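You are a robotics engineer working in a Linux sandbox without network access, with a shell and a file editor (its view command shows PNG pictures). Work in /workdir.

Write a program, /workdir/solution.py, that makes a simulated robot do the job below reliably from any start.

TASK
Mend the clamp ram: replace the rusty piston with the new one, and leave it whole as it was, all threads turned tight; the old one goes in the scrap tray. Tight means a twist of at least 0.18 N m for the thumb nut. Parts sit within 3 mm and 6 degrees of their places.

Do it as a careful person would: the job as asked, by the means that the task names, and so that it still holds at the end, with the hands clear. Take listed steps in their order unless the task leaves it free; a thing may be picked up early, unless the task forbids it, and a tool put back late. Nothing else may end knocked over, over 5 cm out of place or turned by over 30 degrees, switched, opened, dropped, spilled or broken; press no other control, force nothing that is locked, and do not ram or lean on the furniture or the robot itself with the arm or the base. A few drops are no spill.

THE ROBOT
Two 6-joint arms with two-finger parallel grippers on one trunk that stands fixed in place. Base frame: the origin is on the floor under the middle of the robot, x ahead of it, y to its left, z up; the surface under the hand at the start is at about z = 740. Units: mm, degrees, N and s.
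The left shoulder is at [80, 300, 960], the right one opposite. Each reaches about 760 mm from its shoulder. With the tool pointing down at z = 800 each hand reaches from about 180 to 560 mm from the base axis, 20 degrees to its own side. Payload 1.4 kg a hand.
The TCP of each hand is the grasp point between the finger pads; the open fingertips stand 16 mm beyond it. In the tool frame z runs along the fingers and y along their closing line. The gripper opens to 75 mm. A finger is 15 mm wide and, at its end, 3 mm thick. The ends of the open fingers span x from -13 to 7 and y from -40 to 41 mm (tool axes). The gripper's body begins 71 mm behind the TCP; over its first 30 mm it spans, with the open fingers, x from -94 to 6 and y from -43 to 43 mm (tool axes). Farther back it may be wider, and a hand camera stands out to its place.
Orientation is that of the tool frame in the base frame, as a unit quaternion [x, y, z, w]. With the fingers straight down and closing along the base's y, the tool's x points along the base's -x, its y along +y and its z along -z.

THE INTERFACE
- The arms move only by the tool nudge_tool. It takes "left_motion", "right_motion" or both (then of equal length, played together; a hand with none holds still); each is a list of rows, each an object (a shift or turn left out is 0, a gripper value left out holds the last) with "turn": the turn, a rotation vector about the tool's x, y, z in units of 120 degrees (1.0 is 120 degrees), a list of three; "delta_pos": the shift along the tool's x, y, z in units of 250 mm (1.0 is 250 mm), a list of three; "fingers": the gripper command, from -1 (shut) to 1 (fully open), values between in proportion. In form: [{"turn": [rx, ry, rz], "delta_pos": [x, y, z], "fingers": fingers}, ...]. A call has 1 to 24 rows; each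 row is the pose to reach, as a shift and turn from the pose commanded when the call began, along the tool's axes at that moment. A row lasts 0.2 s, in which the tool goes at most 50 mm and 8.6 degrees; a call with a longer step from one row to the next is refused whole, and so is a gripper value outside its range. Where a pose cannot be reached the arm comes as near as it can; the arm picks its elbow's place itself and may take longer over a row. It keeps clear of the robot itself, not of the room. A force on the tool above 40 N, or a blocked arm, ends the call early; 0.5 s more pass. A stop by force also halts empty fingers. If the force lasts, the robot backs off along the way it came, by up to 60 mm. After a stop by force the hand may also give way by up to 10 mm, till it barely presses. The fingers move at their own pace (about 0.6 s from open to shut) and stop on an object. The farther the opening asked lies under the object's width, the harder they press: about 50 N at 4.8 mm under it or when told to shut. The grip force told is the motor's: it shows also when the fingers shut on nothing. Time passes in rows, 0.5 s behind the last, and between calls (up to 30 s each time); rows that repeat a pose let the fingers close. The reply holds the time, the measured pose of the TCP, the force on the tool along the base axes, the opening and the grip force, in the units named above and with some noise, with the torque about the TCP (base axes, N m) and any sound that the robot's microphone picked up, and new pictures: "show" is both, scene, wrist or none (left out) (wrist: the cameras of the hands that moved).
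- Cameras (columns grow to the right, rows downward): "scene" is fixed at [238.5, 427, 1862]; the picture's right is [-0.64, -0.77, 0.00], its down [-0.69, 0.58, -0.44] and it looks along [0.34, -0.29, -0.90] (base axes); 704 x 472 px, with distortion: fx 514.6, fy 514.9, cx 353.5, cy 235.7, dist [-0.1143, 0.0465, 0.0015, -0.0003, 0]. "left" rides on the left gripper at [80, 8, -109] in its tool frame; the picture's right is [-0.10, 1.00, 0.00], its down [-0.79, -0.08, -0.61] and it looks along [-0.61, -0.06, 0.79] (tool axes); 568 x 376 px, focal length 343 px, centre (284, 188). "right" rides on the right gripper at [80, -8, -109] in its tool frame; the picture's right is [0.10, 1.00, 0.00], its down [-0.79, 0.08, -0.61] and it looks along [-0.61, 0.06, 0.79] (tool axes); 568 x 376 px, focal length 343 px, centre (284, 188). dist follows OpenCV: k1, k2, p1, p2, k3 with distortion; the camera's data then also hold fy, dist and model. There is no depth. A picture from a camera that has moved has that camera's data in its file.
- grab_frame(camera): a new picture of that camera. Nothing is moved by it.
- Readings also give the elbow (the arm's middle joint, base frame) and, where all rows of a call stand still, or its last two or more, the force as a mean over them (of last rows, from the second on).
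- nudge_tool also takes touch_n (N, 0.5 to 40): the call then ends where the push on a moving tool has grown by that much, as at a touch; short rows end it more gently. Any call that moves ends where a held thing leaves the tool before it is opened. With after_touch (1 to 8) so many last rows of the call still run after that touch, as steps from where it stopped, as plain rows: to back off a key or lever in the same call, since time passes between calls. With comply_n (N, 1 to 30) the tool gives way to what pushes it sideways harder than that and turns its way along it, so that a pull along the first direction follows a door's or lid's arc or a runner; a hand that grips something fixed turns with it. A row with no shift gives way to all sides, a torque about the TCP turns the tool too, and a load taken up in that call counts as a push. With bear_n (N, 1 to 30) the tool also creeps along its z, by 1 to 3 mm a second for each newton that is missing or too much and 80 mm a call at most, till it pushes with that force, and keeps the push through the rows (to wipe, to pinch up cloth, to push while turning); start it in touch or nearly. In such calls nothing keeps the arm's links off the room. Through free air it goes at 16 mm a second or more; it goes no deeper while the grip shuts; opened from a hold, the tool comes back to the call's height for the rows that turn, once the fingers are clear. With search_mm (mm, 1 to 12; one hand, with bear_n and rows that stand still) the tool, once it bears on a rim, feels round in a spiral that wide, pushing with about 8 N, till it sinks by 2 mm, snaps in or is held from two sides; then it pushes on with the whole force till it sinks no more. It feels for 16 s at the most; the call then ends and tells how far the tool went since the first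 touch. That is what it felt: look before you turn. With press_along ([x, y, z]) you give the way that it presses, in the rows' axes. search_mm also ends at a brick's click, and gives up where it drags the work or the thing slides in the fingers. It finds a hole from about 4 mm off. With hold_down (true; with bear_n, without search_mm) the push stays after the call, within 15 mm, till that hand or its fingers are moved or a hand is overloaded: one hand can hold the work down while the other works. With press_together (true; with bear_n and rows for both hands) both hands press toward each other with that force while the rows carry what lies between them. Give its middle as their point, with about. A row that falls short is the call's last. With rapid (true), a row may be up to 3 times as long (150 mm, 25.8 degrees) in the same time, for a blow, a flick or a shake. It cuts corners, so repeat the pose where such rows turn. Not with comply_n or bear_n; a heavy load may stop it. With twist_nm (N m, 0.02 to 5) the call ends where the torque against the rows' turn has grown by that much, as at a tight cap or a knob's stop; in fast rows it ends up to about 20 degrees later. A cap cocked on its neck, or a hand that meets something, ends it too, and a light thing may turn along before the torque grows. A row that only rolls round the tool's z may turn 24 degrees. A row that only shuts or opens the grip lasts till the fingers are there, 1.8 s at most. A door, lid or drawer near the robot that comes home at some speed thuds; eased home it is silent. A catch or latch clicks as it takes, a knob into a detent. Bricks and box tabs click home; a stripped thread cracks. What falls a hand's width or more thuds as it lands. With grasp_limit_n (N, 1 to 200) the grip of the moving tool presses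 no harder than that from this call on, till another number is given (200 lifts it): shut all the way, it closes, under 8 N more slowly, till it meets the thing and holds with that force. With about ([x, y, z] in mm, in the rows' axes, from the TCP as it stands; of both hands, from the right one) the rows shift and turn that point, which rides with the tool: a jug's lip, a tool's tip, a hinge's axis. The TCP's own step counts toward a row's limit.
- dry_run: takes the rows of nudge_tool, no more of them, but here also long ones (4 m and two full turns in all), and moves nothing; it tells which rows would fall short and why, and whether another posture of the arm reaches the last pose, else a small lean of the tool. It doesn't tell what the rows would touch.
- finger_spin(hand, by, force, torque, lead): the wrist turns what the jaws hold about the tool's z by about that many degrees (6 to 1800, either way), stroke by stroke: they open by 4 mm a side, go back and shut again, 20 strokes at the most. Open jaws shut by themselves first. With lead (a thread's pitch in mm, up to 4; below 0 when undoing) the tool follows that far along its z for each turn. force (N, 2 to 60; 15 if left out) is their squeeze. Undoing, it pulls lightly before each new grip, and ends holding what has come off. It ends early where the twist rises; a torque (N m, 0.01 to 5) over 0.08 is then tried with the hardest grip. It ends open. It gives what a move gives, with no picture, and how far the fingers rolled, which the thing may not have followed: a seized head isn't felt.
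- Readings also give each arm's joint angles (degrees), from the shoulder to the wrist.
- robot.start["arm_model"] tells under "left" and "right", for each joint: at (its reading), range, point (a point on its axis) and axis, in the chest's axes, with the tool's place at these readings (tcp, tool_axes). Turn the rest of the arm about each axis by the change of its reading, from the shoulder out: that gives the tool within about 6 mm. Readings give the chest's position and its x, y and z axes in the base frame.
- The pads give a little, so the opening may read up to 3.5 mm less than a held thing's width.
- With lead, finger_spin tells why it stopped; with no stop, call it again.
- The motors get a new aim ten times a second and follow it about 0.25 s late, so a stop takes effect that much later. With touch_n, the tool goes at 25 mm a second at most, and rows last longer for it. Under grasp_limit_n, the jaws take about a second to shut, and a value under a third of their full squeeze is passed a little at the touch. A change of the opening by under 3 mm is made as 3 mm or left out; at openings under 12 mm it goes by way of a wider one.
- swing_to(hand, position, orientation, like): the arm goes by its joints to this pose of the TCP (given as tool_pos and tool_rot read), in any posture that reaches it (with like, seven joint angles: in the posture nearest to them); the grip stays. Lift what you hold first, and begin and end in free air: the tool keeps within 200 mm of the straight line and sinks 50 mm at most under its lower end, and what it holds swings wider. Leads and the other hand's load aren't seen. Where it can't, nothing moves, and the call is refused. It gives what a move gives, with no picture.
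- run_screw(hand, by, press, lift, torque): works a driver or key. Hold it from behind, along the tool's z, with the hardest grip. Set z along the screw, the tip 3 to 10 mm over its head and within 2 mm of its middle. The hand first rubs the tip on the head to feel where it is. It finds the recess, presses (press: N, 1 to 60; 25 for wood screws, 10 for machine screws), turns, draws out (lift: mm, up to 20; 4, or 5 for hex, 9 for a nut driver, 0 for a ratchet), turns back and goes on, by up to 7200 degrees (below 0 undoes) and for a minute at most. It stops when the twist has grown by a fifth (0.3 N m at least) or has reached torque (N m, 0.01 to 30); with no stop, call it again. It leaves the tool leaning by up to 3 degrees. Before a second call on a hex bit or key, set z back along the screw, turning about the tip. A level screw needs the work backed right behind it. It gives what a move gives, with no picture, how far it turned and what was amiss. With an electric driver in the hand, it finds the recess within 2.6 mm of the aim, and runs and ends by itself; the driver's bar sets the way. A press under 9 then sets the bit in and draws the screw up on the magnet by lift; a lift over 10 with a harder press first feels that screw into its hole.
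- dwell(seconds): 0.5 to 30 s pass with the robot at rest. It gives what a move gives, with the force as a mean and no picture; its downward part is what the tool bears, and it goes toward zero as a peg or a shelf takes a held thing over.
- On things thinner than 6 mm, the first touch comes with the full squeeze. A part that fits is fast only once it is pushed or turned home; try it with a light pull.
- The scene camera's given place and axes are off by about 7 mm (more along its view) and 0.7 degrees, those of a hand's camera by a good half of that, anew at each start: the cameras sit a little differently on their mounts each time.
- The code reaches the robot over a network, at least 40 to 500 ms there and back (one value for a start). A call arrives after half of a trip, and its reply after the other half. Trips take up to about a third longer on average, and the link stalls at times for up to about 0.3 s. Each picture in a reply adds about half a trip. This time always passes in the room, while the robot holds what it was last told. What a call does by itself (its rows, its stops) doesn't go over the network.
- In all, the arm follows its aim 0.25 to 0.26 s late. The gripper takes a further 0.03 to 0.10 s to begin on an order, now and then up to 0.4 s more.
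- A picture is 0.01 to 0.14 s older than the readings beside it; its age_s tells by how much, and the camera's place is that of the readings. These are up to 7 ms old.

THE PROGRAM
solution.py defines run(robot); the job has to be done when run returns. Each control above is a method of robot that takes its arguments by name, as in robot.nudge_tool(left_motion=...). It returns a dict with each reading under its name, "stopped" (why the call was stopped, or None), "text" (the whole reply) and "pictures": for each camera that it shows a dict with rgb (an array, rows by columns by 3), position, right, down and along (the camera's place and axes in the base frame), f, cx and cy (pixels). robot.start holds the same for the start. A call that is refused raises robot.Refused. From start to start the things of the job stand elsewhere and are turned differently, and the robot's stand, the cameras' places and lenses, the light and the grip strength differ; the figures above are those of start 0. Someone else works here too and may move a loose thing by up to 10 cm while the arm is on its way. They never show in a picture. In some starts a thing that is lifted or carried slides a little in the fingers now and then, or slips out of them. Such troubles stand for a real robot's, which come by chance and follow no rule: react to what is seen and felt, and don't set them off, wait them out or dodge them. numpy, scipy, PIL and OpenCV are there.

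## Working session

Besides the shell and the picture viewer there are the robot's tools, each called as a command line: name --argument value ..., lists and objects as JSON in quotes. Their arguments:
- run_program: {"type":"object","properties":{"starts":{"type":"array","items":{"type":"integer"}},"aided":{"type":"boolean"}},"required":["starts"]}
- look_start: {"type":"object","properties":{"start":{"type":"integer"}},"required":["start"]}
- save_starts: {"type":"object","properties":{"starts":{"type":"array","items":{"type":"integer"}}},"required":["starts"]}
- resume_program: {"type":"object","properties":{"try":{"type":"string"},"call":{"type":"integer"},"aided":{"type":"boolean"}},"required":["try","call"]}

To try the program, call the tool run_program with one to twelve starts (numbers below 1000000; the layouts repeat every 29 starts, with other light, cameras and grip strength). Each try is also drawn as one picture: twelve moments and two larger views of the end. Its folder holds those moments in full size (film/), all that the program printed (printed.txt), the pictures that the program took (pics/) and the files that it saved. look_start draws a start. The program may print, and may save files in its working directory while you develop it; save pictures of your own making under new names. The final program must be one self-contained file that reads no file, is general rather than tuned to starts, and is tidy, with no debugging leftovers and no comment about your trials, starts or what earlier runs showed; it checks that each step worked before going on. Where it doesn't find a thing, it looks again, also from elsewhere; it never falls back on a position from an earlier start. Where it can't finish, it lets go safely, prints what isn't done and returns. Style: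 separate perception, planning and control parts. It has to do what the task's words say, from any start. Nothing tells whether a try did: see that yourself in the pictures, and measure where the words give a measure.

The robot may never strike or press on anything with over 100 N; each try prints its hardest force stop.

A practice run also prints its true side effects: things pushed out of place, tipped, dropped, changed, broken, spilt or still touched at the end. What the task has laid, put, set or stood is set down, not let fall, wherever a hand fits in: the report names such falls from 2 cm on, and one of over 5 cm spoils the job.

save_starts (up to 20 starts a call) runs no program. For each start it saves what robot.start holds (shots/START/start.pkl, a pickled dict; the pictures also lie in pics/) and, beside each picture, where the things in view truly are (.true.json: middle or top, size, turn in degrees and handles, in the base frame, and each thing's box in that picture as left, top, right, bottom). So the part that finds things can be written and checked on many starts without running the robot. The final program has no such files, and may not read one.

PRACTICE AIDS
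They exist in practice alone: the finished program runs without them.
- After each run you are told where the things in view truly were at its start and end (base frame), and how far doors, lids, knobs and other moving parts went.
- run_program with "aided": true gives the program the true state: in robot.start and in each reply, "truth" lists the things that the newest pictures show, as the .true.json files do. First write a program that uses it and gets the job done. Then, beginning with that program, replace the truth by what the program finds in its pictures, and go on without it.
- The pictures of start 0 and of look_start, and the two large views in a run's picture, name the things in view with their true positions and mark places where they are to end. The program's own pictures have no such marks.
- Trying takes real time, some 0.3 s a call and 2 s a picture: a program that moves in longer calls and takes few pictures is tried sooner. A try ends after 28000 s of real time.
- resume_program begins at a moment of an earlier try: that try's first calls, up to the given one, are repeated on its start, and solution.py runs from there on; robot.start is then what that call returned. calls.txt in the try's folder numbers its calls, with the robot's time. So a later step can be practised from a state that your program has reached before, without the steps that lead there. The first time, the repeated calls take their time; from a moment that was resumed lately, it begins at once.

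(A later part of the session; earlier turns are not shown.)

run_program --starts '[12,0,7,17,1,24]' --aided true

```text
start 12: the program ran to its end; ended at 1159 s after 632 calls; force stops 0; side effects: none; picture: runs/022_start12/film.png
truly, at the start (base frame, mm): new piston middle [537.0, 231.0, 816.0], turned 134.0 degrees; ram head middle [385.0, 110.0, 852.0], turned -90.0 degrees; rubber pad middle [385.0, 110.0, 908.0], turned -90.0 degrees; thumb nut middle [385.0, 155.0, 871.0], turned -90.0 degrees; thumb nut middle [385.0, 65.0, 871.0], turned -90.0 degrees; ram scrap top [435.0, -190.0, 756.0], turned -90.0 degrees; scrap tray middle [435.0, -190.0, 767.0], turned -90.0 degrees; ram barrel middle [385.0, 110.0, 815.0], turned -90.0 degrees; ram kit board middle [455.0, 110.0, 752.0], turned -90.0 degrees; ram leaflet middle [746.0, 418.0, 873.0], turned -93.0 degrees
truly, at the end (base frame, mm): new piston middle [386.0, 110.0, 846.0], turned 104.0 degrees; ram head middle [386.0, 110.0, 853.0], turned -91.0 degrees; rubber pad middle [421.0, 325.0, 764.0], turned -64.0 degrees; thumb nut middle [386.0, 155.0, 872.0], turned 150.0 degrees; thumb nut middle [385.0, 65.0, 871.0], turned -67.0 degrees; rusty piston middle [436.0, -187.0, 820.0], turned -120.0 degrees; ram scrap top [435.0, -190.0, 756.0], turned -90.0 degrees; scrap tray middle [435.0, -190.0, 767.0], turned -90.0 degrees; ram barrel middle [386.0, 110.0, 815.0], turned -90.0 degrees; ram kit board middle [455.0, 110.0, 752.0], turned -90.0 degrees
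 0.4  3.38 0.9  0.93 1.  ]
[619]   fit rubber pad 0.38 20 [1.97 0.4  3.35 0.9  0.93 1.  ]
[619]   fit rubber pad 0.35 18 [1.92 0.4  3.38 0.91 0.93 1.  ]
[619]   fit rubber pad 0.36 18 [1.93 0.38 3.39 0.9  0.96 1.  ]
   hold change [ 0.09  0.02  0.05  0.02 -0.03  0.  ]
      true rubber pad [ 14. 147.  43.] -62.0 0 mine [ 12.2 147.2  44. ] -90.28 0.54
   ground 0.0
      settle [ -2.27   2.82 -13.46   0.23   0.49   0.  ]
[620] 1139.3 l nudge 2   p [  7.4 148.4  41.6] F [ 0.3 -0.4  1.9] Tz 0.01 w 27.1 52.8  
      settle [-1.12  2.48 -0.22  0.16  0.01  0.15]
[621] 1141.9 l nudge 10   p [  6.6 149.9  23.3] F [0.1 0.5 7.7] Tz 0.03 w 27.1 52.7  
   lower [ 0.42 -0.27 -0.05 -0.34 -0.07] lag [0.41 0.04 9.94]
[622] 1142.9 l nudge 2   p [  6.2 149.7  24.2] F [-3.  -0.5  3.9] Tz 0.01 w 27.1 52.9  
[623] 1144.6 l nudge 2  55.4 p [  6.3 149.3  24.6] F [-0.1 -0.5 -0.1] Tz 0.03 w 55.2 0.3  
[624] 1146.6 l nudge 7   p [  4.  150.9  63.3] F [-2.4 -0.9 -2.2] Tz 0.06 w 55.2 0.1  
[625]   fit ram 0.66 203 [0.25 0.19 0.25 0.15 0.12 0.13]
   sight left [ 0.21 -0.04 -0.29 -0.04  0.   -0.17]
[625]   fit rubber pad 0.85 88 [0.29 0.16 0.57 0.45 0.37 1.  ]
      true rubber pad [ 12. 149.  12.] -62.0 0 mine [ 10.3 149.8  12.7] -90.42 0.0
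Setback: the rubber pad did not go in
[626] 1148.0 l nudge 2   p [  4.1 150.3  62.6] F [-0.6 -0.7 -2. ] Tz 0.02 w 55.2 0.0  
PICK rubber pad left -0.42 0.0
[627] 1150.7 l nudge 9   p [-44.1 158.2 137.6] F [-4.1  2.7  1.4] Tz -0.07 w 55.2 0.2  
[628]   fit ram 0.7 401 [0.33 0.22 0.24 0.07 0.08 0.1 ]
   sight left [ 0.29  0.33 -0.   -0.02 -0.23 -0.22]
[628]   fit rubber pad 0.82 75 [0.7  0.24 1.36 0.54 0.5  1.  ]
      true rubber pad [ 12. 149.  12.] -62.0 0 mine [ 10.7 149.7  12.7] -90.42 0.0
[629] 1153.8 l nudge 9  55.4 p [  9.2 149.   60.6] F [-0.1 -0.3  2.1] Tz -0.03 w 55.2 0.1  
[630]   fit ram 0.69 198 [0.25 0.18 0.23 0.15 0.13 0.13]
   sight left [-0.4  -0.44 -0.07 -0.08  0.15 -0.05]
[630]   fit rubber pad 0.0 0 [10.  10.   2.   0.7  0.7  1. ]
[630]   fit rubber pad 0.0 0 [3.38 1.56 1.99 0.7  0.7  1.  ]
[630]   fit rubber pad 0.0 0 [10.  10.   2.   0.7  0.7  1. ]
[630]   fit rubber pad 0.0 0 [10.  10.   2.   0.7  0.7  1. ]
[630]   fit rubber pad 0.0 0 [10.  10.   2.   0.7  0.7  1. ]
Setback: the rubber pad is not where it was
[631] 1155.5 l nudge 2   p [  8.7 148.4  60.3] F [-0.3  0.4  1.9] Tz -0.01 w 55.2 0.1  
[632] 1158.5 l nudge 11   p [-74.  271.6 260.7] F [-0.  -1.3 -0.4] Tz -0.1 w 55.2 0.0  
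Not done: fit the rubber pad; check the ram

start 0: the program ran to its end; ended at 494 s after 241 calls; force stops 0; side effects: ram piston old on the floor; ram piston old was dropped, not set down; picture: runs/022_start0/film.png
truly, at the start (base frame, mm): new piston middle [613.0, 127.0, 816.0], turned 170.0 degrees; ram head middle [485.0, 110.0, 852.0], turned -90.0 degrees; rubber pad middle [485.0, 110.0, 908.0], turned -90.0 degrees; thumb nut middle [485.0, 155.0, 871.0], turned -90.0 degrees; thumb nut middle [485.0, 65.0, 871.0], turned -90.0 degrees; rusty piston middle [485.0, 110.0, 846.0], turned -90.0 degrees; ram scrap top [535.0, -190.0, 756.0], turned -90.0 degrees; scrap tray middle [535.0, -190.0, 767.0], turned -90.0 degrees; ram barrel middle [485.0, 110.0, 815.0], turned -90.0 degrees; ram kit board middle [555.0, 110.0, 752.0], turned -90.0 degrees
truly, at the end (base frame, mm): new piston middle [613.0, 127.0, 816.0], turned 170.0 degrees; ram head middle [439.0, 462.0, 762.0], turned 30.0 degrees; rubber pad middle [436.0, 260.0, 764.0], turned -60.0 degrees; thumb nut middle [493.0, 299.0, 760.0], turned -76.0 degrees; ram scrap top [535.0, -190.0, 756.0], turned -90.0 degrees; scrap tray middle [535.0, -190.0, 767.0], turned -90.0 degrees; ram barrel middle [485.0, 110.0, 815.0], turned -90.0 degrees
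 [ -4.3  -5.7 189.7] F [-7.1 -7.  -2.7] Tz -0.01 w 33.0 0.0  
[224]   fit ram 0.6 102 [0.75 0.73 0.52 0.26 0.25 0.28]
   sight right [ 0.76 -1.86  0.08  0.61 -0.05 -0.16]
      settle [-1.36  2.26 -0.02 -0.05  0.2   0.11]
[225] 469.4 r nudge 1   p [ -5.   -3.7 190.4] F [-4.7 -4.7 -1.6] Tz -0.01 w 33.0 0.0  
      settle [-1.07  0.43 -0.09 -0.13  0.21  0.04]
[226] 471.8 r nudge 9   p [ -5.4  -3.1 144.3] F [2.2 1.3 1.5] Tz 0.03 w 33.0 0.1  
[227]   fit ram 0.66 213 [0.27 0.21 0.21 0.07 0.15 0.17]
   sight right [ 1.02  0.73  0.29 -0.21  0.14  0.23]
      settle [-0.13 -1.06 -3.62  0.04 -0.04 -0.19]
[228] 473.1 r nudge 1   p [ -4.6  -3.6 142.2] F [-0.1  0.4  1.6] Tz 0.02 w 33.0 0.0  
      settle [-0.05 -1.08 -1.28  0.17 -0.16 -0.21]
[229] 474.3 r nudge 2  0 p [ -4.8  -3.5 142. ] F [-0.5 -0.7  0.8] Tz 0.01 w 0.0 38.8  
Setback: the fingers missed the rusty piston
[230] 475.4 r nudge 2   p [ -5.2  -3.7 139. ] F [-2.7 -2.9 -0.2] Tz 0.02 w 0.0 38.7  
[231] 476.6 r nudge 2  14.0 p [ -4.9  -3.8 139. ] F [0.6 0.3 0.5] Tz 0.02 w 14.0 0.0  
PICK rusty piston right 45.0 40.0
[232] 481.3 r nudge 4  33.4 p [ -3.5  -6.1 178. ] F [ 5.8  5.9 -0.1] Tz -0.02 w 33.0 0.1  
[233]   fit ram 0.61 139 [0.4  0.33 0.3  0.22 0.25 0.19]
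   sight right [-0.65  0.33 -1.05  0.17 -0.01  0.19]
      settle [ 0.94  0.5   0.13  0.83 -0.74 -0.03]
[234] 483.7 r nudge 7   p [ -5.4  -4.1 145.5] F [ 0.   1.5 -0.1] Tz 0.06 w 33.0 0.0  
[235]   fit ram 0.67 213 [0.28 0.21 0.21 0.07 0.16 0.17]
   sight right [-0.41  0.96 -0.03 -0.17  0.08  0.13]
      settle [ 0.61  0.21 -5.05  0.01  0.2   0.03]
[236] 485.0 r nudge 1   p [ -4.8  -1.8 144.4] F [-7.2 -6.8 -1.5] Tz 0.06 w 33.0 0.1  
      settle [-0.91 -2.   -4.09 -0.28  0.66  0.13]
[237] 485.9 r nudge 1   p [ -4.6  -5.9 140.7] F [-3.4 -2.5 -1.1] Tz 0.04 w 33.0 0.1  
      settle [ 0.55  0.01 -0.07  0.2   0.2   0.17]
[238] 487.3 r nudge 2  0 p [ -5.8  -4.9 140.8] F [-1.9 -1.1  0.5] Tz 0.05 w 0.0 38.8  
Setback: the fingers missed the rusty piston
[239] 488.4 r nudge 2   p [ -5.7  -5.1 140.8] F [0.1 0.2 1.4] Tz 0.05 w 0.0 38.1  
[240] 489.6 r nudge 2  14.0 p [ -6.2  -5.4 140.2] F [-1.9 -1.1  0.3] Tz 0.03 w 14.0 0.0  
[241] 494.3 r nudge 20   p [-192.9 -492.9  268.5] F [2.2 0.9 1.5] Tz -0.02 w 14.0 0.1  
Not done: put the rusty piston in the scrap tray; fit the new piston; fit the ram head; fit the left thumb nut; run down the left thumb nut; fit the right thumb nut; run down the right thumb nut; tighten the thumb nuts; fit the rubber pad; check the ram

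start 7: the program ran to its end; ended at 608 s after 327 calls; force stops 0; side effects: none; picture: runs/022_start7/film.png
truly, at the start (base frame, mm): new piston middle [445.0, 220.0, 816.0], turned 91.0 degrees; ram head middle [435.0, 10.0, 852.0], turned -90.0 degrees; rubber pad middle [435.0, 10.0, 908.0], turned -90.0 degrees; thumb nut middle [435.0, 55.0, 871.0], turned -90.0 degrees; thumb nut middle [435.0, -35.0, 871.0], turned -90.0 degrees; ram scrap top [485.0, -290.0, 756.0], turned -90.0 degrees; scrap tray middle [485.0, -290.0, 767.0], turned -90.0 degrees; ram barrel middle [435.0, 10.0, 815.0], turned -90.0 degrees; ram kit board middle [505.0, 10.0, 752.0], turned -90.0 degrees; ram leaflet middle [800.0, 362.0, 873.0], turned -95.0 degrees
truly, at the end (base frame, mm): new piston middle [435.0, 10.0, 846.0], turned 76.0 degrees; ram head middle [435.0, 9.0, 852.0], turned -90.0 degrees; rubber pad middle [387.0, -140.0, 764.0], turned -120.0 degrees; thumb nut middle [384.0, 160.0, 760.0], turned 164.0 degrees; thumb nut middle [449.0, -178.0, 760.0], turned 120.0 degrees; rusty piston middle [486.0, -292.0, 820.0], turned -115.0 degrees; ram scrap top [485.0, -290.0, 756.0], turned -90.0 degrees; scrap tray middle [485.0, -290.0, 767.0], turned -90.0 degrees
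.7  0.7  1. ]
[321]   fit left thumb nut 0.0 0 [10.  10.   2.   0.7  0.7  1. ]
cand 0.41 [-120.   -2.    0.]
[321]   fit left thumb nut 0.08 8 [1.08 2.39 1.97 0.7  0.7  1.  ]
[321]   fit left thumb nut 0.09 9 [1.12 2.5  1.97 0.7  0.7  1.  ]
[321]   fit left thumb nut 0.13 13 [0.76 1.8  1.97 0.7  0.7  1.  ]
[321]   fit left thumb nut 0.08 8 [1.1  2.35 1.97 0.7  0.7  1.  ]
[321]   fit left thumb nut 0.12 12 [0.72 1.99 1.98 0.7  0.7  1.  ]
cand 0.39 [-120.   82.    0.]
[321]   fit left thumb nut 0.09 9 [1.12 2.76 1.98 0.7  0.7  1.  ]
[321]   fit left thumb nut 0.07 7 [1.11 2.54 1.98 0.7  0.7  1.  ]
[321]   fit left thumb nut 0.08 8 [0.74 1.66 1.99 0.7  0.7  1.  ]
[321]   fit left thumb nut 0.08 8 [1.11 2.52 1.98 0.7  0.7  1.  ]
[321]   fit left thumb nut 0.07 7 [0.75 1.6  1.99 0.7  0.7  1.  ]
cand 0.37 [225. 406.   0.]
[321]   fit left thumb nut 0.15 10 [2.96 2.16 1.92 0.7  0.7  1.  ]
[321]   fit left thumb nut 0.3 8 [3.12 1.51 1.92 0.7  0.7  1.  ]
[321]   fit left thumb nut 0.13 10 [2.92 2.41 1.92 0.7  0.7  1.  ]
[321]   fit left thumb nut 0.17 11 [2.96 1.94 1.92 0.7  0.7  1.  ]
[321]   fit left thumb nut 0.13 8 [2.98 2.14 1.92 0.7  0.7  1.  ]
[322] 600.8 l nudge 6   p [-96.5 264.8 213.1] F [ 1.  -0.5  2.2] Tz -0.04 w 71.9 0.0  
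[323]   fit ram 0.65 341 [0.91 0.89 0.69 0.18 0.11 0.18]
   sight left [-0.56  0.13 -0.57 -0.1  -0.01 -0.35]
cand 0.99 [-51. 151.   0.]
[323]   fit left thumb nut 0.76 74 [0.82 0.78 1.6  0.67 0.66 1.  ]
      true left thumb nut [-51. 150.   8.] 164.0 0 mine [-51.5 151.4   9.8] 0.0 0.0
PICK left thumb nut left 0.0 0.0
[324] 604.2 l nudge 7   p [-103.6  170.3  131.3] F [ 0.4 -0.2  1.4] Tz -0.03 w 71.9 0.0  
[325]   fit ram 0.65 151 [1.36 0.61 1.54 0.27 0.32 0.25]
   sight left [-0.36 -0.64 -0.17 -0.16 -0.31  0.09]
[325]   fit left thumb nut 0.25 24 [0.95 0.54 1.95 0.7  0.7  1.  ]
[325]   fit left thumb nut 0.07 7 [1.58 0.88 1.99 0.7  0.7  1.  ]
[325]   fit left thumb nut 0.25 24 [0.95 0.54 1.94 0.7  0.7  1.  ]
[325]   fit left thumb nut 0.04 4 [1.92 3.04 1.99 0.7  0.7  1.  ]
[325]   fit left thumb nut 0.25 24 [0.95 0.54 1.95 0.7  0.7  1.  ]
Setback: the left thumb nut is not where it was
[326] 605.8 l nudge 2   p [-103.3  171.1  130.7] F [-1.3  1.4  2.2] Tz -0.02 w 71.9 0.0  
[327] 608.4 l nudge 10   p [-144.8  370.9  261.8] F [3.7 0.4 1.6] Tz 0.02 w 71.9 0.0  
Not done: fit the left thumb nut; run down the left thumb nut; fit the right thumb nut; run down the right thumb nut; tighten the thumb nuts; fit the rubber pad; check the ram

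start 17: the program ran to its end; ended at 1373 s after 693 calls; force stops 0; side effects: none; picture: runs/022_start17/film.png
truly, at the start (base frame, mm): new piston middle [634.0, 455.0, 816.0], turned -37.0 degrees; ram head middle [485.0, 160.0, 852.0], turned -90.0 degrees; rubber pad middle [485.0, 160.0, 908.0], turned -90.0 degrees; thumb nut middle [485.0, 205.0, 871.0], turned -90.0 degrees; thumb nut middle [485.0, 115.0, 871.0], turned -90.0 degrees; rusty piston middle [485.0, 160.0, 846.0], turned -90.0 degrees; ram scrap top [535.0, -140.0, 756.0], turned -90.0 degrees; ram barrel middle [485.0, 160.0, 815.0], turned -90.0 degrees; scrap tray middle [535.0, -140.0, 767.0], turned -90.0 degrees; ram kit board middle [555.0, 160.0, 752.0], turned -90.0 degrees
truly, at the end (base frame, mm): new piston middle [486.0, 159.0, 846.0], turned -68.0 degrees; ram head middle [485.0, 160.0, 852.0], turned -91.0 degrees; rubber pad middle [519.0, 325.0, 764.0], turned -78.0 degrees; thumb nut middle [486.0, 205.0, 872.0], turned 151.0 degrees; thumb nut middle [486.0, 115.0, 871.0], turned 11.0 degrees; rusty piston middle [546.0, -133.0, 820.0], turned -119.0 degrees; ram scrap top [535.0, -140.0, 756.0], turned -90.0 degrees; ram barrel middle [486.0, 160.0, 815.0], turned -90.0 degrees; scrap tray middle [535.0, -140.0, 767.0], turned -90.0 degrees; ram kit board middle [555.0, 160.0, 752.0], turned -90.0 degrees
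9 3.08 0.77 0.85 1.  ]
[680]   fit rubber pad 0.41 24 [1.67 0.4  3.1  0.77 0.84 1.  ]
[680]   fit rubber pad 0.33 19 [1.59 0.39 3.03 0.9  1.43 1.  ]
[680]   fit rubber pad 0.43 25 [1.61 0.39 3.08 0.78 0.85 1.  ]
   hold change [-0.48  0.04 -0.    0.1   0.24  0.01]
      true rubber pad [-45. 146.  48.] -73.0 2 mine [-46.7 148.1  49.1] -90.19 1.26
   ground 0.0
      settle [ -3.59   1.96 -18.63   0.3    1.23   0.  ]
[681] 1352.7 l nudge 4   p [-51.1 148.3  42.8] F [-1.4 -0.   1.6] Tz -0.03 w 27.0 53.7  
      settle [ 0.29  0.15 -0.46 -0.06 -0.26  0.18]
[682] 1355.5 l nudge 10   p [-49.2 149.5  24.9] F [-0.1  0.9  8.1] Tz -0.0 w 27.0 53.8  
   lower [1.65 1.11 0.63 0.08 0.18] lag [ 1.73  1.04 10.63]
[683] 1356.6 l nudge 2   p [-49.4 149.7  25.6] F [-1.8 -0.7  2.1] Tz 0.03 w 27.0 53.5  
[684] 1358.0 l nudge 2  55.4 p [-50.2 149.4  23.8] F [-3.7 -1.2  1. ] Tz 0.04 w 55.1 0.0  
[685] 1360.1 l nudge 7   p [-50.3 150.2  63.3] F [ 0.2 -0.  -1.3] Tz 0.03 w 55.1 0.1  
[686]   fit ram 0.51 136 [0.65 0.46 1.   0.39 0.3  0.23]
   sight left [ 0.44 -0.61 -0.34  0.15  0.31  0.16]
[686]   fit rubber pad 0.83 86 [0.27 0.17 0.57 0.46 0.37 1.  ]
      true rubber pad [-47. 148.  12.] -73.0 0 mine [-48.6 148.1  12.9] -90.26 0.0
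Setback: the rubber pad did not go in
[687] 1362.0 l nudge 2   p [-49.9 150.   62.6] F [ 0.6 -0.6 -2.1] Tz 0.02 w 55.1 0.1  
PICK rubber pad left -0.26 0.0
[688] 1364.9 l nudge 9   p [-101.5  147.7  139.8] F [-0.2  1.1  2.4] Tz -0.03 w 55.1 0.1  
[689]   fit ram 0.66 295 [0.9  0.42 0.65 0.16 0.18 0.16]
   sight left [-0.34 -0.1   1.01 -0.09  0.21  0.1 ]
[689]   fit rubber pad 0.8 70 [0.7  0.21 1.4  0.55 0.5  1.  ]
      true rubber pad [-47. 148.  12.] -73.0 0 mine [-48.7 148.5  12.7] -90.26 0.0
[690] 1368.2 l nudge 9  55.4 p [-50.7 148.4  58. ] F [0.9 0.7 2.5] Tz -0.04 w 55.1 0.0  
[691]   fit ram 0.53 125 [0.79 0.55 1.39 0.48 0.44 0.29]
   sight left [ 0.8  -0.04 -0.38  0.15  0.37  0.  ]
[691]   fit rubber pad 0.0 0 [10.  10.   2.   0.7  0.7  1. ]
[691]   fit rubber pad 0.0 0 [10.  10.   2.   0.7  0.7  1. ]
[691]   fit rubber pad 0.0 0 [10.  10.   2.   0.7  0.7  1. ]
[691]   fit rubber pad 0.0 0 [10.  10.   2.   0.7  0.7  1. ]
[691]   fit rubber pad 0.0 0 [10.  10.   2.   0.7  0.7  1. ]
Setback: the rubber pad is not where it was
[692] 1370.4 l nudge 2   p [-50.8 148.2  57.6] F [-0.3  0.8  1.1] Tz 0.02 w 55.1 0.1  
[693] 1373.4 l nudge 11   p [-167.3  196.3  260.6] F [ 3.9 -0.   0.9] Tz 0.01 w 55.1 0.1  
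Not done: fit the rubber pad; check the ram

start 1: the program ran to its end; ended at 1381 s after 630 calls; force stops 0; side effects: none; picture: runs/022_start1/film.png
truly, at the start (base frame, mm): new piston middle [331.0, 247.0, 816.0], turned -20.0 degrees; ram head middle [335.0, 110.0, 852.0], turned -90.0 degrees; rubber pad middle [335.0, 110.0, 908.0], turned -90.0 degrees; thumb nut middle [335.0, 155.0, 871.0], turned -90.0 degrees; thumb nut middle [335.0, 65.0, 871.0], turned -90.0 degrees; ram scrap top [385.0, -190.0, 756.0], turned -90.0 degrees; scrap tray middle [385.0, -190.0, 767.0], turned -90.0 degrees; ram barrel middle [335.0, 110.0, 815.0], turned -90.0 degrees; ram kit board middle [405.0, 110.0, 752.0], turned -90.0 degrees; ram leaflet middle [695.0, 352.0, 873.0], turned -85.0 degrees
truly, at the end (base frame, mm): new piston middle [336.0, 111.0, 846.0], turned -50.0 degrees; ram head middle [335.0, 110.0, 852.0], turned -90.0 degrees; rubber pad middle [367.0, 259.0, 764.0], turned -105.0 degrees; thumb nut middle [335.0, 155.0, 871.0], turned -97.0 degrees; thumb nut middle [335.0, 65.0, 871.0], turned 156.0 degrees; rusty piston middle [381.0, -186.0, 820.0], turned -135.0 degrees; ram scrap top [385.0, -190.0, 756.0], turned -90.0 degrees; scrap tray middle [385.0, -190.0, 767.0], turned -90.0 degrees; ram barrel middle [335.0, 110.0, 815.0], turned -90.0 degrees; ram kit board middle [405.0, 110.0, 752.0], turned -90.0 degrees; ram leaflet middle [695.0, 352.0, 873.0], turned -85.0 degrees
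4  1.15 10.44  0.98 -0.3 ]
[615] 1350.6 l nudge 12   p [ -0.9  -0.6 180.1] F [-1.4  1.4  4.6] Tz 0.0 w 27.1 52.9  
   wiggle 3.8 [-0.22  1.21 10.14  0.82 -0.44]
[616] 1352.1 l nudge 2   p [ -0.5   1.2 180.6] F [-2.3  2.3 -0.3] Tz -0.03 w 27.1 52.3  
[617] 1354.2 l nudge 6   p [ -0.8   2.2 196.9] F [-0.9  1.1 -2.3] Tz -0.03 w 27.1 52.5  
   lift lag [-0.58  1.09 -0.87  0.44  0.32 -0.  ]
[618] 1355.5 l nudge 2   p [ -0.7   1.  203.2] F [-0.7 -0.8 -2.1] Tz -0.02 w 27.1 52.4  
   lift lag [-0.36  0.77 -0.76  0.4   0.28 -0.  ]
Setback: the rubber pad did not go in
[619] 1356.9 r nudge 2   p [  -0.7 -209.3  241.1] F [-1.3 -0.7 -0.4] Tz -0.02 w 33.2 0.0  
[620] 1358.2 l nudge 2   p [ -0.6   0.9 203.3] F [ 0.1 -0.2 -3.2] Tz -0.0 w 27.1 52.3  
[621] 1363.1 r nudge 20   p [ -24.6 -477.8  266.7] F [2.7 0.4 1.3] Tz 0.02 w 33.2 0.0  
[622] 1366.9 l nudge 14   p [ 32.3 149.3  55.1] F [0.2 0.5 1.8] Tz -0.05 w 27.1 52.9  
[623]   fit ram 0.57 130 [0.48 0.51 0.72 0.39 0.27 0.22]
   sight left [-0.76 -0.5  -0.23  0.34 -0.53  0.39]
[623]   fit rubber pad 0.32 19 [0.29 0.37 0.51 0.69 0.54 1.06]
[623]   fit rubber pad 0.28 17 [1.77 0.44 3.38 0.92 0.86 1.  ]
[623]   fit rubber pad 0.37 23 [0.76 0.34 1.39 0.85 0.64 1.  ]
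[623]   fit rubber pad 0.3 18 [1.76 0.43 3.37 0.91 0.86 1.  ]
[623]   fit rubber pad 0.28 17 [1.77 0.44 3.38 0.91 0.86 1.  ]
   hold change [ 0.94 -0.99  0.39 -0.41 -0.81  0.06]
      true rubber pad [ 33. 150.  43.] -105.0 1 mine [ 31.5 149.6  42.8] -105.05 0.79
   ground 0.0
      settle [ -1.64   0.44 -12.25   0.08   0.79   0.  ]
[624] 1369.3 l nudge 2   p [ 28.3 149.8  43.6] F [-0.5 -0.4  0.8] Tz 0.02 w 27.1 52.6  
      settle [ 2.36  0.22 -0.31 -0.1  -0.83 -0.27]
[625] 1372.2 l nudge 10   p [ 31.5 149.6  24.3] F [-0.2 -1.2  9.5] Tz 0.04 w 27.1 52.7  
   lower [ 1.09 -0.79 -0.98 -0.09 -0.  ] lag [ 1.14 -0.4   9.02]
[626] 1373.5 l nudge 2   p [ 31.3 148.7  25.3] F [0.1 0.8 1.6] Tz -0.02 w 27.1 52.8  
[627] 1375.0 l nudge 2  55.4 p [ 32.1 148.8  24.7] F [-2.1  0.3  1.6] Tz 0.02 w 55.0 0.0  
[628] 1377.3 l nudge 7   p [ 31.2 149.2  66.5] F [-0.3 -0.2 -3.3] Tz 0.06 w 55.0 0.1  
[629]   fit ram 0.58 158 [0.35 0.36 0.57 0.31 0.19 0.17]
   sight left [-0.19 -0.55 -0.37  0.27 -0.2   0.18]
[629]   fit rubber pad 0.82 85 [0.26 0.18 0.53 0.45 0.38 1.  ]
      true rubber pad [ 32. 149.  12.] -105.0 0 mine [ 31.8 148.5  12. ] -104.87 0.0
[630] 1381.2 l nudge 11   p [ -0.4 256.8 260. ] F [ 0.  -0.7 -3.2] Tz -0.04 w 55.0 0.1  
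Not done: fit the rubber pad; check the ram

start 24: the program ran to its end; ended at 547 s after 277 calls; force stops 0; side effects: none; picture: runs/022_start24/film.png
truly, at the start (base frame, mm): new piston middle [520.0, 43.0, 816.0], turned 69.0 degrees; ram head middle [385.0, 10.0, 852.0], turned -90.0 degrees; rubber pad middle [385.0, 10.0, 908.0], turned -90.0 degrees; thumb nut middle [385.0, 55.0, 871.0], turned -90.0 degrees; thumb nut middle [385.0, -35.0, 871.0], turned -90.0 degrees; ram scrap top [435.0, -290.0, 756.0], turned -90.0 degrees; scrap tray middle [435.0, -290.0, 767.0], turned -90.0 degrees; ram barrel middle [385.0, 10.0, 815.0], turned -90.0 degrees; ram kit board middle [455.0, 10.0, 752.0], turned -90.0 degrees; ram leaflet middle [747.0, 320.0, 873.0], turned -87.0 degrees
truly, at the end (base frame, mm): new piston middle [385.0, 9.0, 846.0], turned 54.0 degrees; ram head middle [336.0, 256.0, 762.0], turned 0.0 degrees; rubber pad middle [381.0, -138.0, 764.0], turned -135.0 degrees; thumb nut middle [395.0, 160.0, 760.0], turned -5.0 degrees; thumb nut middle [336.0, -178.0, 760.0], turned 106.0 degrees; rusty piston middle [431.0, -284.0, 820.0], turned -134.0 degrees; ram scrap top [435.0, -290.0, 756.0], turned -90.0 degrees; scrap tray middle [435.0, -290.0, 767.0], turned -90.0 degrees; ram barrel middle [385.0, 10.0, 815.0], turned -90.0 degrees
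.8   0.34  0.75 -0.   -0.08 -0.04]
cand 0.88 [-48. 247.   0.]
[269]   fit ram head 0.65 168 [0.87 0.21 1.25 0.56 0.46 0.2 ]
[269]   fit ram head 0.66 169 [0.88 0.21 1.25 0.56 0.46 0.2 ]
[269]   fit ram head 0.66 169 [0.87 0.21 1.25 0.56 0.46 0.2 ]
[269]   fit ram head 0.66 169 [0.87 0.21 1.24 0.55 0.46 0.2 ]
[269]   fit ram head 0.65 168 [0.88 0.21 1.25 0.56 0.46 0.2 ]
      true ram head [-49. 246.  10.] 0.0 0 mine [-47.5 246.4   8.2] 89.25 0.0
PICK ram head left -0.75 8.0
[270] 535.5 l nudge 6   p [-101.5  255.9  128.8] F [-0.2  1.3  1.6] Tz 0.0 w 72.0 0.1  
[271]   fit ram 0.61 168 [1.6  1.33 2.4  0.45 0.33 0.31]
   sight left [ 1.27 -1.54 -0.11  0.17  0.39  0.09]
[271]   fit ram head 0.63 163 [0.48 0.14 0.67 0.45 0.36 0.14]
[271]   fit ram head 0.61 157 [0.41 0.14 0.77 0.47 0.61 0.14]
[271]   fit ram head 0.63 162 [0.49 0.14 0.67 0.45 0.36 0.14]
[271]   fit ram head 0.61 157 [0.41 0.14 0.77 0.47 0.61 0.14]
[271]   fit ram head 0.64 164 [0.48 0.14 0.67 0.45 0.36 0.14]
      true ram head [-49. 246.  10.] 0.0 0 mine [-46.4 245.    7.2] 89.5 0.0
[272] 539.0 l nudge 9  71.8 p [-49.5 245.   50.6] F [-1.4  0.6  3.7] Tz -0.06 w 72.0 0.0  
[273]   fit ram 0.81 58 [2.41 2.4  2.54 0.59 0.49 0.58]
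[273]   fit ram head 0.61 114 [0.23 0.16 0.29 0.47 0.2  0.11]
[273]   fit ram head 0.61 115 [0.22 0.16 0.28 0.47 0.2  0.11]
[273]   fit ram head 0.14 28 [0.78 0.61 1.05 0.65 0.6  0.52]
[273]   fit ram head 0.44 89 [0.21 0.18 0.31 0.53 0.24 0.12]
[273]   fit ram head 0.61 115 [0.23 0.16 0.29 0.47 0.2  0.11]
      true ram head [-49. 246.  10.] 0.0 0 mine [-46.6 247.8   9.4] 89.84 0.0
      settle [ 0.27  2.36  0.   -0.04 -0.02  0.39]
[274] 541.7 l nudge 6   p [-49.3 248.2  21. ] F [-0.2 -0.9  2.1] Tz -0.02 w 72.0 0.2  
[275]   fit ram 0.78 25 [3.28 2.97 2.59 0.79 0.69 0.72]
[275]   fit ram head 0.46 97 [0.2  0.14 0.2  0.41 0.15 0.11]
[275]   fit ram head 0.16 33 [0.95 0.44 1.05 0.53 0.6  0.34]
[275]   fit ram head 0.18 35 [0.95 0.44 1.05 0.54 0.59 0.33]
[275]   fit ram head 0.35 73 [0.19 0.17 0.23 0.45 0.17 0.13]
[275]   fit ram head 0.46 96 [0.2  0.14 0.2  0.41 0.15 0.11]
Setback: the ram head is not where it was
[276] 543.7 l nudge 2   p [-51.6 247.4  20.2] F [1.5 0.4 1.9] Tz -0.06 w 72.0 0.0  
[277] 546.8 l nudge 12   p [-81.4 357.  267.8] F [1.8 1.3 0.7] Tz -0.06 w 72.0 0.1  
Not done: fit the ram head; fit the left thumb nut; run down the left thumb nut; fit the right thumb nut; run down the right thumb nut; tighten the thumb nuts; fit the rubber pad; check the ram
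```

```bash
cd /workdir/runs; for s in 12 0 7 17 1 24; do echo "== $s"; grep -E "^(DONE|Setback|PICK)" 022_start$s/printed.txt | cut -c1-90 | awk '{printf "%s | ", $0} END {print ""}' | cut -c1-2600; done
```

```text
== 12
DONE find the ram 15.4 4.5 | DONE find the scrap tray 19.8 4.5 | DONE find the new piston 23.8 4.5 | PICK rubber pad left -30.0 0.0 | DONE take off the rubber pad 49.1 4.5 | PICK left thumb nut left 45.0 0.0 | DONE take off the left thumb nut 165.0 4.5 | PICK right thumb nut left -45.0 0.0 | DONE take off the right thumb nut 277.5 4.5 | PICK ram head left -90.0 0.0 | DONE take off the ram head 309.3 4.5 | PICK rusty piston right 45.0 24.0 | DONE put the rusty piston in the scrap tray 313.8 360.2 | PICK new piston left 0.0 8.0 | DONE fit the new piston 404.6 389.7 | PICK ram head left 14.96 0.0 | DONE fit the ram head 454.2 436.2 | PICK left thumb nut left 0.14 0.0 | DONE fit the left thumb nut 491.9 459.8 | DONE run down the left thumb nut 565.8 459.8 | PICK right thumb nut left -0.57 0.0 | Setback: the right thumb nut did not go in | DONE fit the right thumb nut 635.1 619.7 | DONE run down the right thumb nut 721.5 641.6 | DONE tighten the thumb nuts 833.4 641.6 | PICK rubber pad left -0.12 0.0 | Setback: the rubber pad did not go in | Setback: the rubber pad did not go in | PICK rubber pad left -0.13 0.0 | Setback: the rubber pad did not go in | Setback: the rubber pad did not go in | PICK rubber pad left -0.19 0.0 | Setback: the rubber pad did not go in | Setback: the rubber pad did not go in | PICK rubber pad left -0.42 0.0 | Setback: the rubber pad is not where it was | 
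== 0
DONE find the ram 15.6 4.6 | DONE find the scrap tray 19.9 4.6 | DONE find the new piston 21.9 4.6 | PICK rubber pad left -30.0 16.0 | DONE take off the rubber pad 50.5 4.6 | PICK left thumb nut left -60.0 16.0 | DONE take off the left thumb nut 169.0 4.6 | PICK right thumb nut left -75.0 16.0 | DONE take off the right thumb nut 295.4 4.6 | PICK ram head left -90.0 24.0 | DONE take off the ram head 331.8 4.6 | PICK rusty piston right 45.0 50.0 | Setback: the rusty piston does not come off | PICK rusty piston right 45.0 50.0 | Setback: the rusty piston does not come off | PICK rusty piston right 45.0 50.0 | Setback: the fingers missed the rusty piston | PICK rusty piston right 45.0 50.0 | Setback: the fingers missed the rusty piston | PICK rusty piston right 45.0 50.0 | Setback: the fingers missed the rusty piston | PICK rusty piston right 45.0 40.0 | Setback: the fingers missed the rusty piston | PICK rusty piston right 45.0 40.0 | Setback: the fingers missed the rusty piston | 
== 7
DONE find the ram 15.5 4.2 | DONE find the scrap tray 20.0 4.2 | DONE find the new piston 21.9 4.2 | PICK rubber pad right 30.0 16.0 | DONE take off the rubber pad 26.3 62.2 | PICK left thumb nut left -60.0 16.0 | DONE take off the left thumb nut 175.3 66.8 | PICK right thumb nut right 60.0 16.0 | DONE take off the right thumb nut 181.2 291.4 | PICK ram head left -90.0 24.0 | DONE take off the ram head 328.6 295.0 | PICK rusty piston right 30.0 24.0 | DONE put the rusty piston in the scrap tray 333.3 364.7 | PICK new piston left -15.0 24.0 | DONE fit the new piston 417.1 391.0 | PICK ram head left 0.01 24.0 | Setback: the ram head slipped out of the fingers | PICK ram head left 2.85 24.0 | Setback: the ram head did not go in | DONE fit the ram head 532.4 513.5 | PICK left thumb nut left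 0.17 0.0 | Setback: the left thumb nut is not where it was | PICK left thumb nut left 0.0 0.0 | Setback: the left thumb nut is not where it was | PICK left thumb nut left 0.0 0.0 | Setback: the left thumb nut is not where it was | PICK left thumb nut left 0.0 0.0 | Setback: the left thumb nut is not where it was | PICK left thumb nut left 0.0 0.0 | Setback: the left thumb nut is not where it was | PICK left thumb nut left 0.0 0.0 | Setback: the left thumb nut is not where it was | PICK left thumb nut left 0.0 0.0 | Setback: the left thumb nut is not where it was | 
== 17
DONE find the ram 16.2 4.7 | DONE find the scrap tray 20.5 4.7 | DONE find the new piston 22.8 4.7 | PICK rubber pad left -15.0 16.0 | DONE take off the rubber pad 52.3 4.7 | PICK left thumb nut left 90.0 0.0 | DONE take off the left thumb nut 178.5 4.7 | PICK right thumb nut left -60.0 8.0 | DONE take off the right thumb nut 299.4 4.7 | PICK ram head left 90.0 0.0 | DONE take off the ram head 334.4 4.7 | PICK rusty piston left -15.0 50.0 | Setback: the left arm was stopped (left hand out of reach, approached as far as the arm ca | DONE put the rusty piston in the scrap tray 389.9 4.7 | PICK new piston left 15.0 32.0 | Setback: the new piston did not go in | DONE fit the new piston 491.6 474.0 | PICK ram head left 30.52 0.0 | Setback: the ram head did not go in | DONE fit the ram head 598.4 578.2 | PICK left thumb nut left 15.18 0.0 | DONE fit the left thumb nut 641.2 604.4 | DONE run down the left thumb nut 720.9 604.4 | PICK right thumb nut left 0.4 0.0 | DONE fit the right thumb nut 770.1 604.4 | DONE run down the right thumb nut 850.8 604.4 | DONE tighten the thumb nuts 999.4 604.4 | PICK rubber pad left -0.15 0.0 | Setback: the rubber pad did not go in | Setback: the rubber pad did not go in | PICK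 rubber pad left 0.08 0.0 | Setback: the rubber pad did not go in | Setback: the rubber pad did not go in | PICK rubber pad left -0.37 0.0 | Setback: the rubber pad did not go in | Setback: the rubber pad did not go in | PICK rubber pad left -0.26 0.0 | Setback: the rubber pad is not where it was | 
== 1
DONE find the ram 18.4 2.4 | DONE find the scrap tray 23.8 2.4 | DONE find the new piston 26.4 2.4 | PICK rubber pad left -45.0 0.0 | DONE take off the rubber pad 56.7 2.4 | PICK left thumb nut left -90.0 0.0 | DONE take off the left thumb nut 181.2 2.4 | PICK right thumb nut left -45.0 0.0 | DONE take off the right thumb nut 316.5 2.4 | PICK ram head left -90.0 0.0 | DONE take off the ram head 354.8 2.4 | PICK rusty piston right 60.0 24.0 | DONE put the rusty piston in the scrap tray 359.6 409.4 | PICK new piston left -15.0 0.0 | DONE fit the new piston 460.9 440.5 | PICK ram head left 14.87 0.0 | DONE fit the ram head 521.3 496.4 | PICK left thumb nut left 0.16 0.0 | DONE fit the left thumb nut 568.5 528.1 | DONE run down the left thumb nut 661.4 528.1 | PICK right thumb nut left -59.84 0.0 | DONE fit the right thumb nut 705.6 528.1 | DONE run down the right thumb nut 790.1 528.1 | DONE tighten the thumb nuts 920.7 528.1 | PICK rubber pad left -14.64 0.0 | Setback: the rubber pad did not go in | Setback: the rubber pad did not go in | PICK rubber pad left -15.37 0.0 | Setback: the rubber pad did not go in | Setback: the rubber pad did not go in | PICK rubber pad left -14.57 0.0 | Setback: the rubber pad did not go in | Setback: the rubber pad did not go in | PICK rubber pad left -14.92 0.0 | Setback: the rubber pad did not go in | 
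== 24
DONE find the ram 16.6 2.3 | DONE find the scrap tray 21.6 2.3 | DONE find the new piston 23.9 2.3 | PICK rubber pad right 45.0 16.0 | DONE take off the rubber pad 27.9 68.2 | PICK left thumb nut left 45.0 0.0 | DONE take off the left thumb nut 190.6 72.8 | PICK right thumb nut right 75.0 8.0 | DONE take off the right thumb nut 195.4 314.9 | PICK ram head left -90.0 8.0 | Setback: the ram head slipped out of the fingers | Setback: the left arm was stopped (stopped in row 1 (left hand): the held thing left the t | DONE take off the ram head 348.4 318.5 | PICK rusty piston right 45.0 16.0 | DONE put the rusty piston in the scrap tray 352.0 383.9 | PICK new piston left -30.0 16.0 | DONE fit the new piston 438.0 416.4 | PICK ram head left -0.76 8.0 | Setback: the ram head is not where it was | PICK ram head left -0.72 8.0 | Setback: the ram head is not where it was | PICK ram head left -0.87 8.0 | Setback: the ram head is not where it was | PICK ram head left -0.75 8.0 | Setback: the ram head is not where it was | PICK ram head left -0.74 8.0 | Setback: the ram head is not where it was | PICK ram head left -0.52 8.0 | Setback: the ram head is not where it was | PICK ram head left -0.75 8.0 | Setback: the ram head is not where it was | 
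```

```bash
cd /workdir/runs; awk '/DONE take off the ram head/{f=1} f' 022_start0/printed.txt | cut -c1-170 | head -90
```

```text
DONE take off the ram head 331.8 4.6
CHECKPOINT 10 call 150
[151] 337.2 l nudge 11   p [-178.7  258.7  269.5] F [0.9 0.4 1.8] Tz 0.03 w 72.0 0.0  
[152] 340.7 r nudge 14   p [-108.  -103.6  224.6] F [-2.3 -3.  -0.2] Tz 0.04 w 74.9 0.2  
[153]   fit ram 0.73 523 [0.58 0.5  0.61 0.13 0.15 0.12]
   sight right [-7.45  5.83  4.16  2.3  -1.55  0.92]
[154] 343.9 r nudge 9   p [ -25.4 -133.4  176.4] F [-6.6 -2.6 -2.1] Tz -0.05 w 74.9 0.1  
[155]   fit ram 0.79 453 [0.27 0.4  0.49 0.14 0.07 0.1 ]
   sight right [ 1.07 -3.69  0.05  0.2  -0.36  0.24]
[156] 348.4 r nudge 15   p [-134.6  -21.   177.3] F [-3.1 -7.2 -1.8] Tz 0.05 w 74.9 0.1  
[157]   fit ram 0.75 537 [0.45 0.4  0.49 0.07 0.17 0.14]
   sight right [-0.16  1.04 -1.27 -0.24 -0.13 -0.19]
PICK rusty piston right 45.0 50.0
[158] 352.7 r nudge 9  33.4 p [ -4.9  -6.4 185.9] F [-2.1 -1.5  0.7] Tz -0.05 w 33.0 0.0  
[159]   fit ram 0.76 102 [0.63 0.52 0.33 0.19 0.28 0.26]
   sight right [-1.16 -0.29  0.52  0.25 -0.2   0.2 ]
      settle [ 1.9   0.34  0.02 -0.05 -0.27  0.23]
[160] 355.2 r nudge 8   p [ -5.4  -3.8 141.5] F [-1.3  0.5  2.2] Tz -0.06 w 33.0 0.1  
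[161]   fit ram 0.87 231 [0.26 0.24 0.14 0.18 0.17 0.17]
   sight right [-1.52  0.06 -1.03 -0.18 -0.   -0.03]
      settle [ 0.73  0.07 -1.24 -0.15 -0.07  0.35]
[162] 356.9 r nudge 2  0 p [ -6.1  -4.3 140.5] F [-1.   0.3  2.1] Tz -0.07 w 11.2 49.8  
[163] 358.5 r nudge 5   p [ -5.5  -4.7 145.3] F [ 0.3 -0.2 -4.8] Tz -0.02 w 11.2 49.9  
[164] 361.6 r nudge 12   p [ -6.2  -4.1 145.7] F [ 1.   1.  -3.8] Tz 0.01 w 11.2 50.1  
   lift lag [ -0.19   0.51 -11.67  -0.32   0.29   0.4 ]
[165] 363.9 r nudge 8   p [ -6.6  -3.3 179.8] F [-1.8 -1.2 -5.3] Tz -0.01 w 11.2 49.9  
[166] 366.9 r nudge 12   p [ -6.   -4.  180.5] F [ 4.4  5.4 -2. ] Tz -0.08 w 11.2 50.1  
   lift lag [ -0.57   1.04 -11.86  -0.57   0.35   0.4 ]
[167] 369.2 r nudge 8   p [-11.2  -7.2 207.8] F [ 0.3 -0.3 -4.1] Tz -0.01 w 11.2 50.1  
[168] 372.5 r nudge 12   p [-11.1  -8.3 210.5] F [-5.8 -5.1 -3.6] Tz 0.02 w 11.2 50.1  
[169] 375.6 r nudge 12   p [ -9.5 -10.  211. ] F [-5.3 -5.4 -4.3] Tz -0.09 w 11.2 49.5  
   lift lag [ -3.52  -5.61 -17.33  -2.06   1.62  -0.05]
Setback: the rusty piston does not come off
[170] 376.6 r nudge 2   p [-11.2 -12.  207. ] F [1.2 0.6 0.3] Tz -0.05 w 11.2 49.7  
[171] 377.9 r nudge 2  25.2 p [-11.3 -12.  206.5] F [-2.5 -0.8 -0.5] Tz -0.02 w 25.2 0.0  
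PICK rusty piston right 45.0 50.0
[172] 383.0 r nudge 2  33.4 p [ -6.5  -4.2 188. ] F [4.7 3.5 2.1] Tz 0.04 w 33.3 0.0  
[173]   fit ram 0.48 63 [0.76 0.73 0.6  0.34 0.46 0.43]
[174] 385.8 r nudge 9   p [-105.8 -104.5  217. ] F [-1.1  0.5 -1. ] Tz 0.04 w 33.3 0.0  
[175]   fit ram 0.65 422 [0.63 0.56 0.94 0.17 0.19 0.13]
   sight right [-0.36 -0.17  1.5  -0.02  0.02 -0.1 ]
[176] 388.9 r nudge 9  33.4 p [ -7.1  -3.1 195.9] F [-1.4 -0.2  1.3] Tz -0.03 w 33.3 0.0  
      settle [ 1.8  -1.96 -0.08 -0.68  0.19 -0.15]
[177] 389.7 r nudge 1   p [ -5.4  -4.7 195. ] F [-1.6 -0.3  1. ] Tz 0.01 w 33.3 0.1  
      settle [ 0.26 -0.65  1.39 -0.1   0.65  0.42]
[178] 392.2 r nudge 9   p [ -4.5  -4.  140.4] F [-0.2  0.9  3.2] Tz -0.04 w 33.3 0.2  
[179]   fit ram 0.53 141 [0.38 0.32 0.19 0.24 0.26 0.19]
   sight right [ 0.28  0.54 -0.66 -0.49  0.22  0.04]
      settle [ 0.16 -1.45  0.12  0.23  0.17 -0.04]
[180] 393.8 r nudge 2  0 p [ -5.6  -2.8 139.3] F [-2.3 -1.4  3.1] Tz -0.0 w 9.9 49.4  
[181] 395.5 r nudge 5   p [ -8.3  -7.9 140.5] F [ 3.9  4.4 -1.9] Tz -0.03 w 9.9 49.2  
[182] 398.7 r nudge 12   p [ -9.9  -7.1 139.8] F [ 1.6  1.2 -3. ] Tz -0.03 w 9.9 49.5  
[183] 401.8 r nudge 12   p [-10.5  -9.9 140.8] F [-4.  -2.9 -1.6] Tz -0.02 w 9.9 49.5  
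   lift lag [ -5.21  -7.31 -17.02  -1.96   2.17  -0.34]
Setback: the rusty piston does not come off
[184] 402.9 r nudge 2   p [-11.  -10.8 139.7] F [-2.2 -1.8  1.4] Tz -0.03 w 9.9 49.6  
[185] 404.1 r nudge 2  23.9 p [-11.1 -10.7 139.8] F [-0.  -0.1  0.9] Tz -0.0 w 23.9 0.0  
PICK rusty piston right 45.0 50.0
[186] 409.0 r nudge 2  33.4 p [ -6.2  -7.3 176.9] F [ 0.  -0.6 -1.6] Tz -0.03 w 33.8 0.1  
[187]   fit ram 0.44 83 [0.63 0.42 0.4  0.27 0.32 0.33]
[188] 411.8 r nudge 9   p [-107.3 -101.4  221.1] F [ 1.4  0.9 -2. ] Tz 0.01 w 33.8 0.0  {'heard': 'thud'}
[189]   fit ram 0.71 477 [0.6  0.53 0.69 0.14 0.16 0.12]
   sight right [ 0.08 -0.18  0.61 -0.04  0.11 -0.04]
[190] 414.9 r nudge 9  33.4 p [ -6.3  -4.2 193.1] F [-4.2 -3.1  0.3] Tz -0.07 w 33.8 0.0  
      settle [ 1.07 -0.77 -0.02 -0.25  0.02 -0.07]
[191] 417.5 r nudge 9   p [ -3.9  -4.  143.9] F [-0.8  0.1  1.6] Tz -0.03 w 33.8 0.0  
[192]   fit ram 0.76 198 [0.26 0.24 0.14 0.19 0.18 0.16]
   sight right [-0.91  0.8  -0.3  -0.08 -0.01  0.12]
      settle [-0.51 -1.14 -4.2  -0.22  0.38  0.12]
[193] 418.7 r nudge 1   p [ -4.6  -4.2 141. ] F [4.  3.7 1.5] Tz -0.1 w 33.8 0.0  
      settle [-0.34 -1.31 -1.38 -0.03  0.24 -0.09]
[194] 420.0 r nudge 2  0 p [ -5.6  -3.6 140.2] F [-1.3 -1.3  0.6] Tz 0.02 w 0.0 38.1  
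Setback: the fingers missed the rusty piston
[195] 421.1 r nudge 2   p [ -5.8  -3.7 139.1] F [-1.5 -0.9  0.9] Tz -0.02 w 0.0 38.1  
[196] 422.3 r nudge 2  14.0 p [ -5.6  -3.5 139.3] F [-0.4 -0.3  0.9] Tz -0.0 w 14.0 0.0  
PICK rusty piston right 45.0 50.0
[197] 427.3 r nudge 4  33.4 p [ -4.7  -4.9 182.9] F [3.9 4.3 0.3] Tz -0.02 w 33.0 0.0  
[198]   fit ram 0.37 56 [1.06 0.64 0.63 0.29 0.32 0.44]
[199] 430.1 r nudge 9   p [-106.6 -102.3  220.8] F [ 2.7  2.4 -0.7] Tz 0.04 w 33.0 0.2  
[200]   fit ram 0.71 462 [0.6  0.52 0.7  0.14 0.16 0.12]
   sight right [ 1.21 -1.09  0.69 -0.02  0.09 -0.22]
[201] 433.1 r nudge 9  33.4 p [ -7.3  -5.8 192.3] F [-4.7 -4.2  1. ] Tz -0.03 w 33.0 0.2  
      settle [ 0.79  2.16 -0.01 -0.09  0.06  0.21]
[202] 435.6 r nudge 9   p [ -4.9  -3.5 141.8] F [ 0.5 -0.6  1.7] Tz -0.0 w 33.0 0.0  
[203]   fit ram 0.74 195 [0.27 0.25 0.14 0.19 0.18 0.17]
   sight right [-0.36  0.09 -0.51  0.01 -0.05  0.14]
      settle [-0.4  -0.81 -2.08 -0.35  0.32 -0.04]
[204] 436.8 r nudge 1   p [ -5.3  -4.1 136.4] F [-2.2 -2.8  0.9] Tz 0.0 w 33.0 0.0  
      settle [ 0.08 -1.11  3.18 -0.    0.08 -0.19]
[205] 437.7 r nudge 1   p [ -5.   -6.1 136.2] F [ 0.5  0.8 -1.1] Tz -0.02 w 33.0 0.1  
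```

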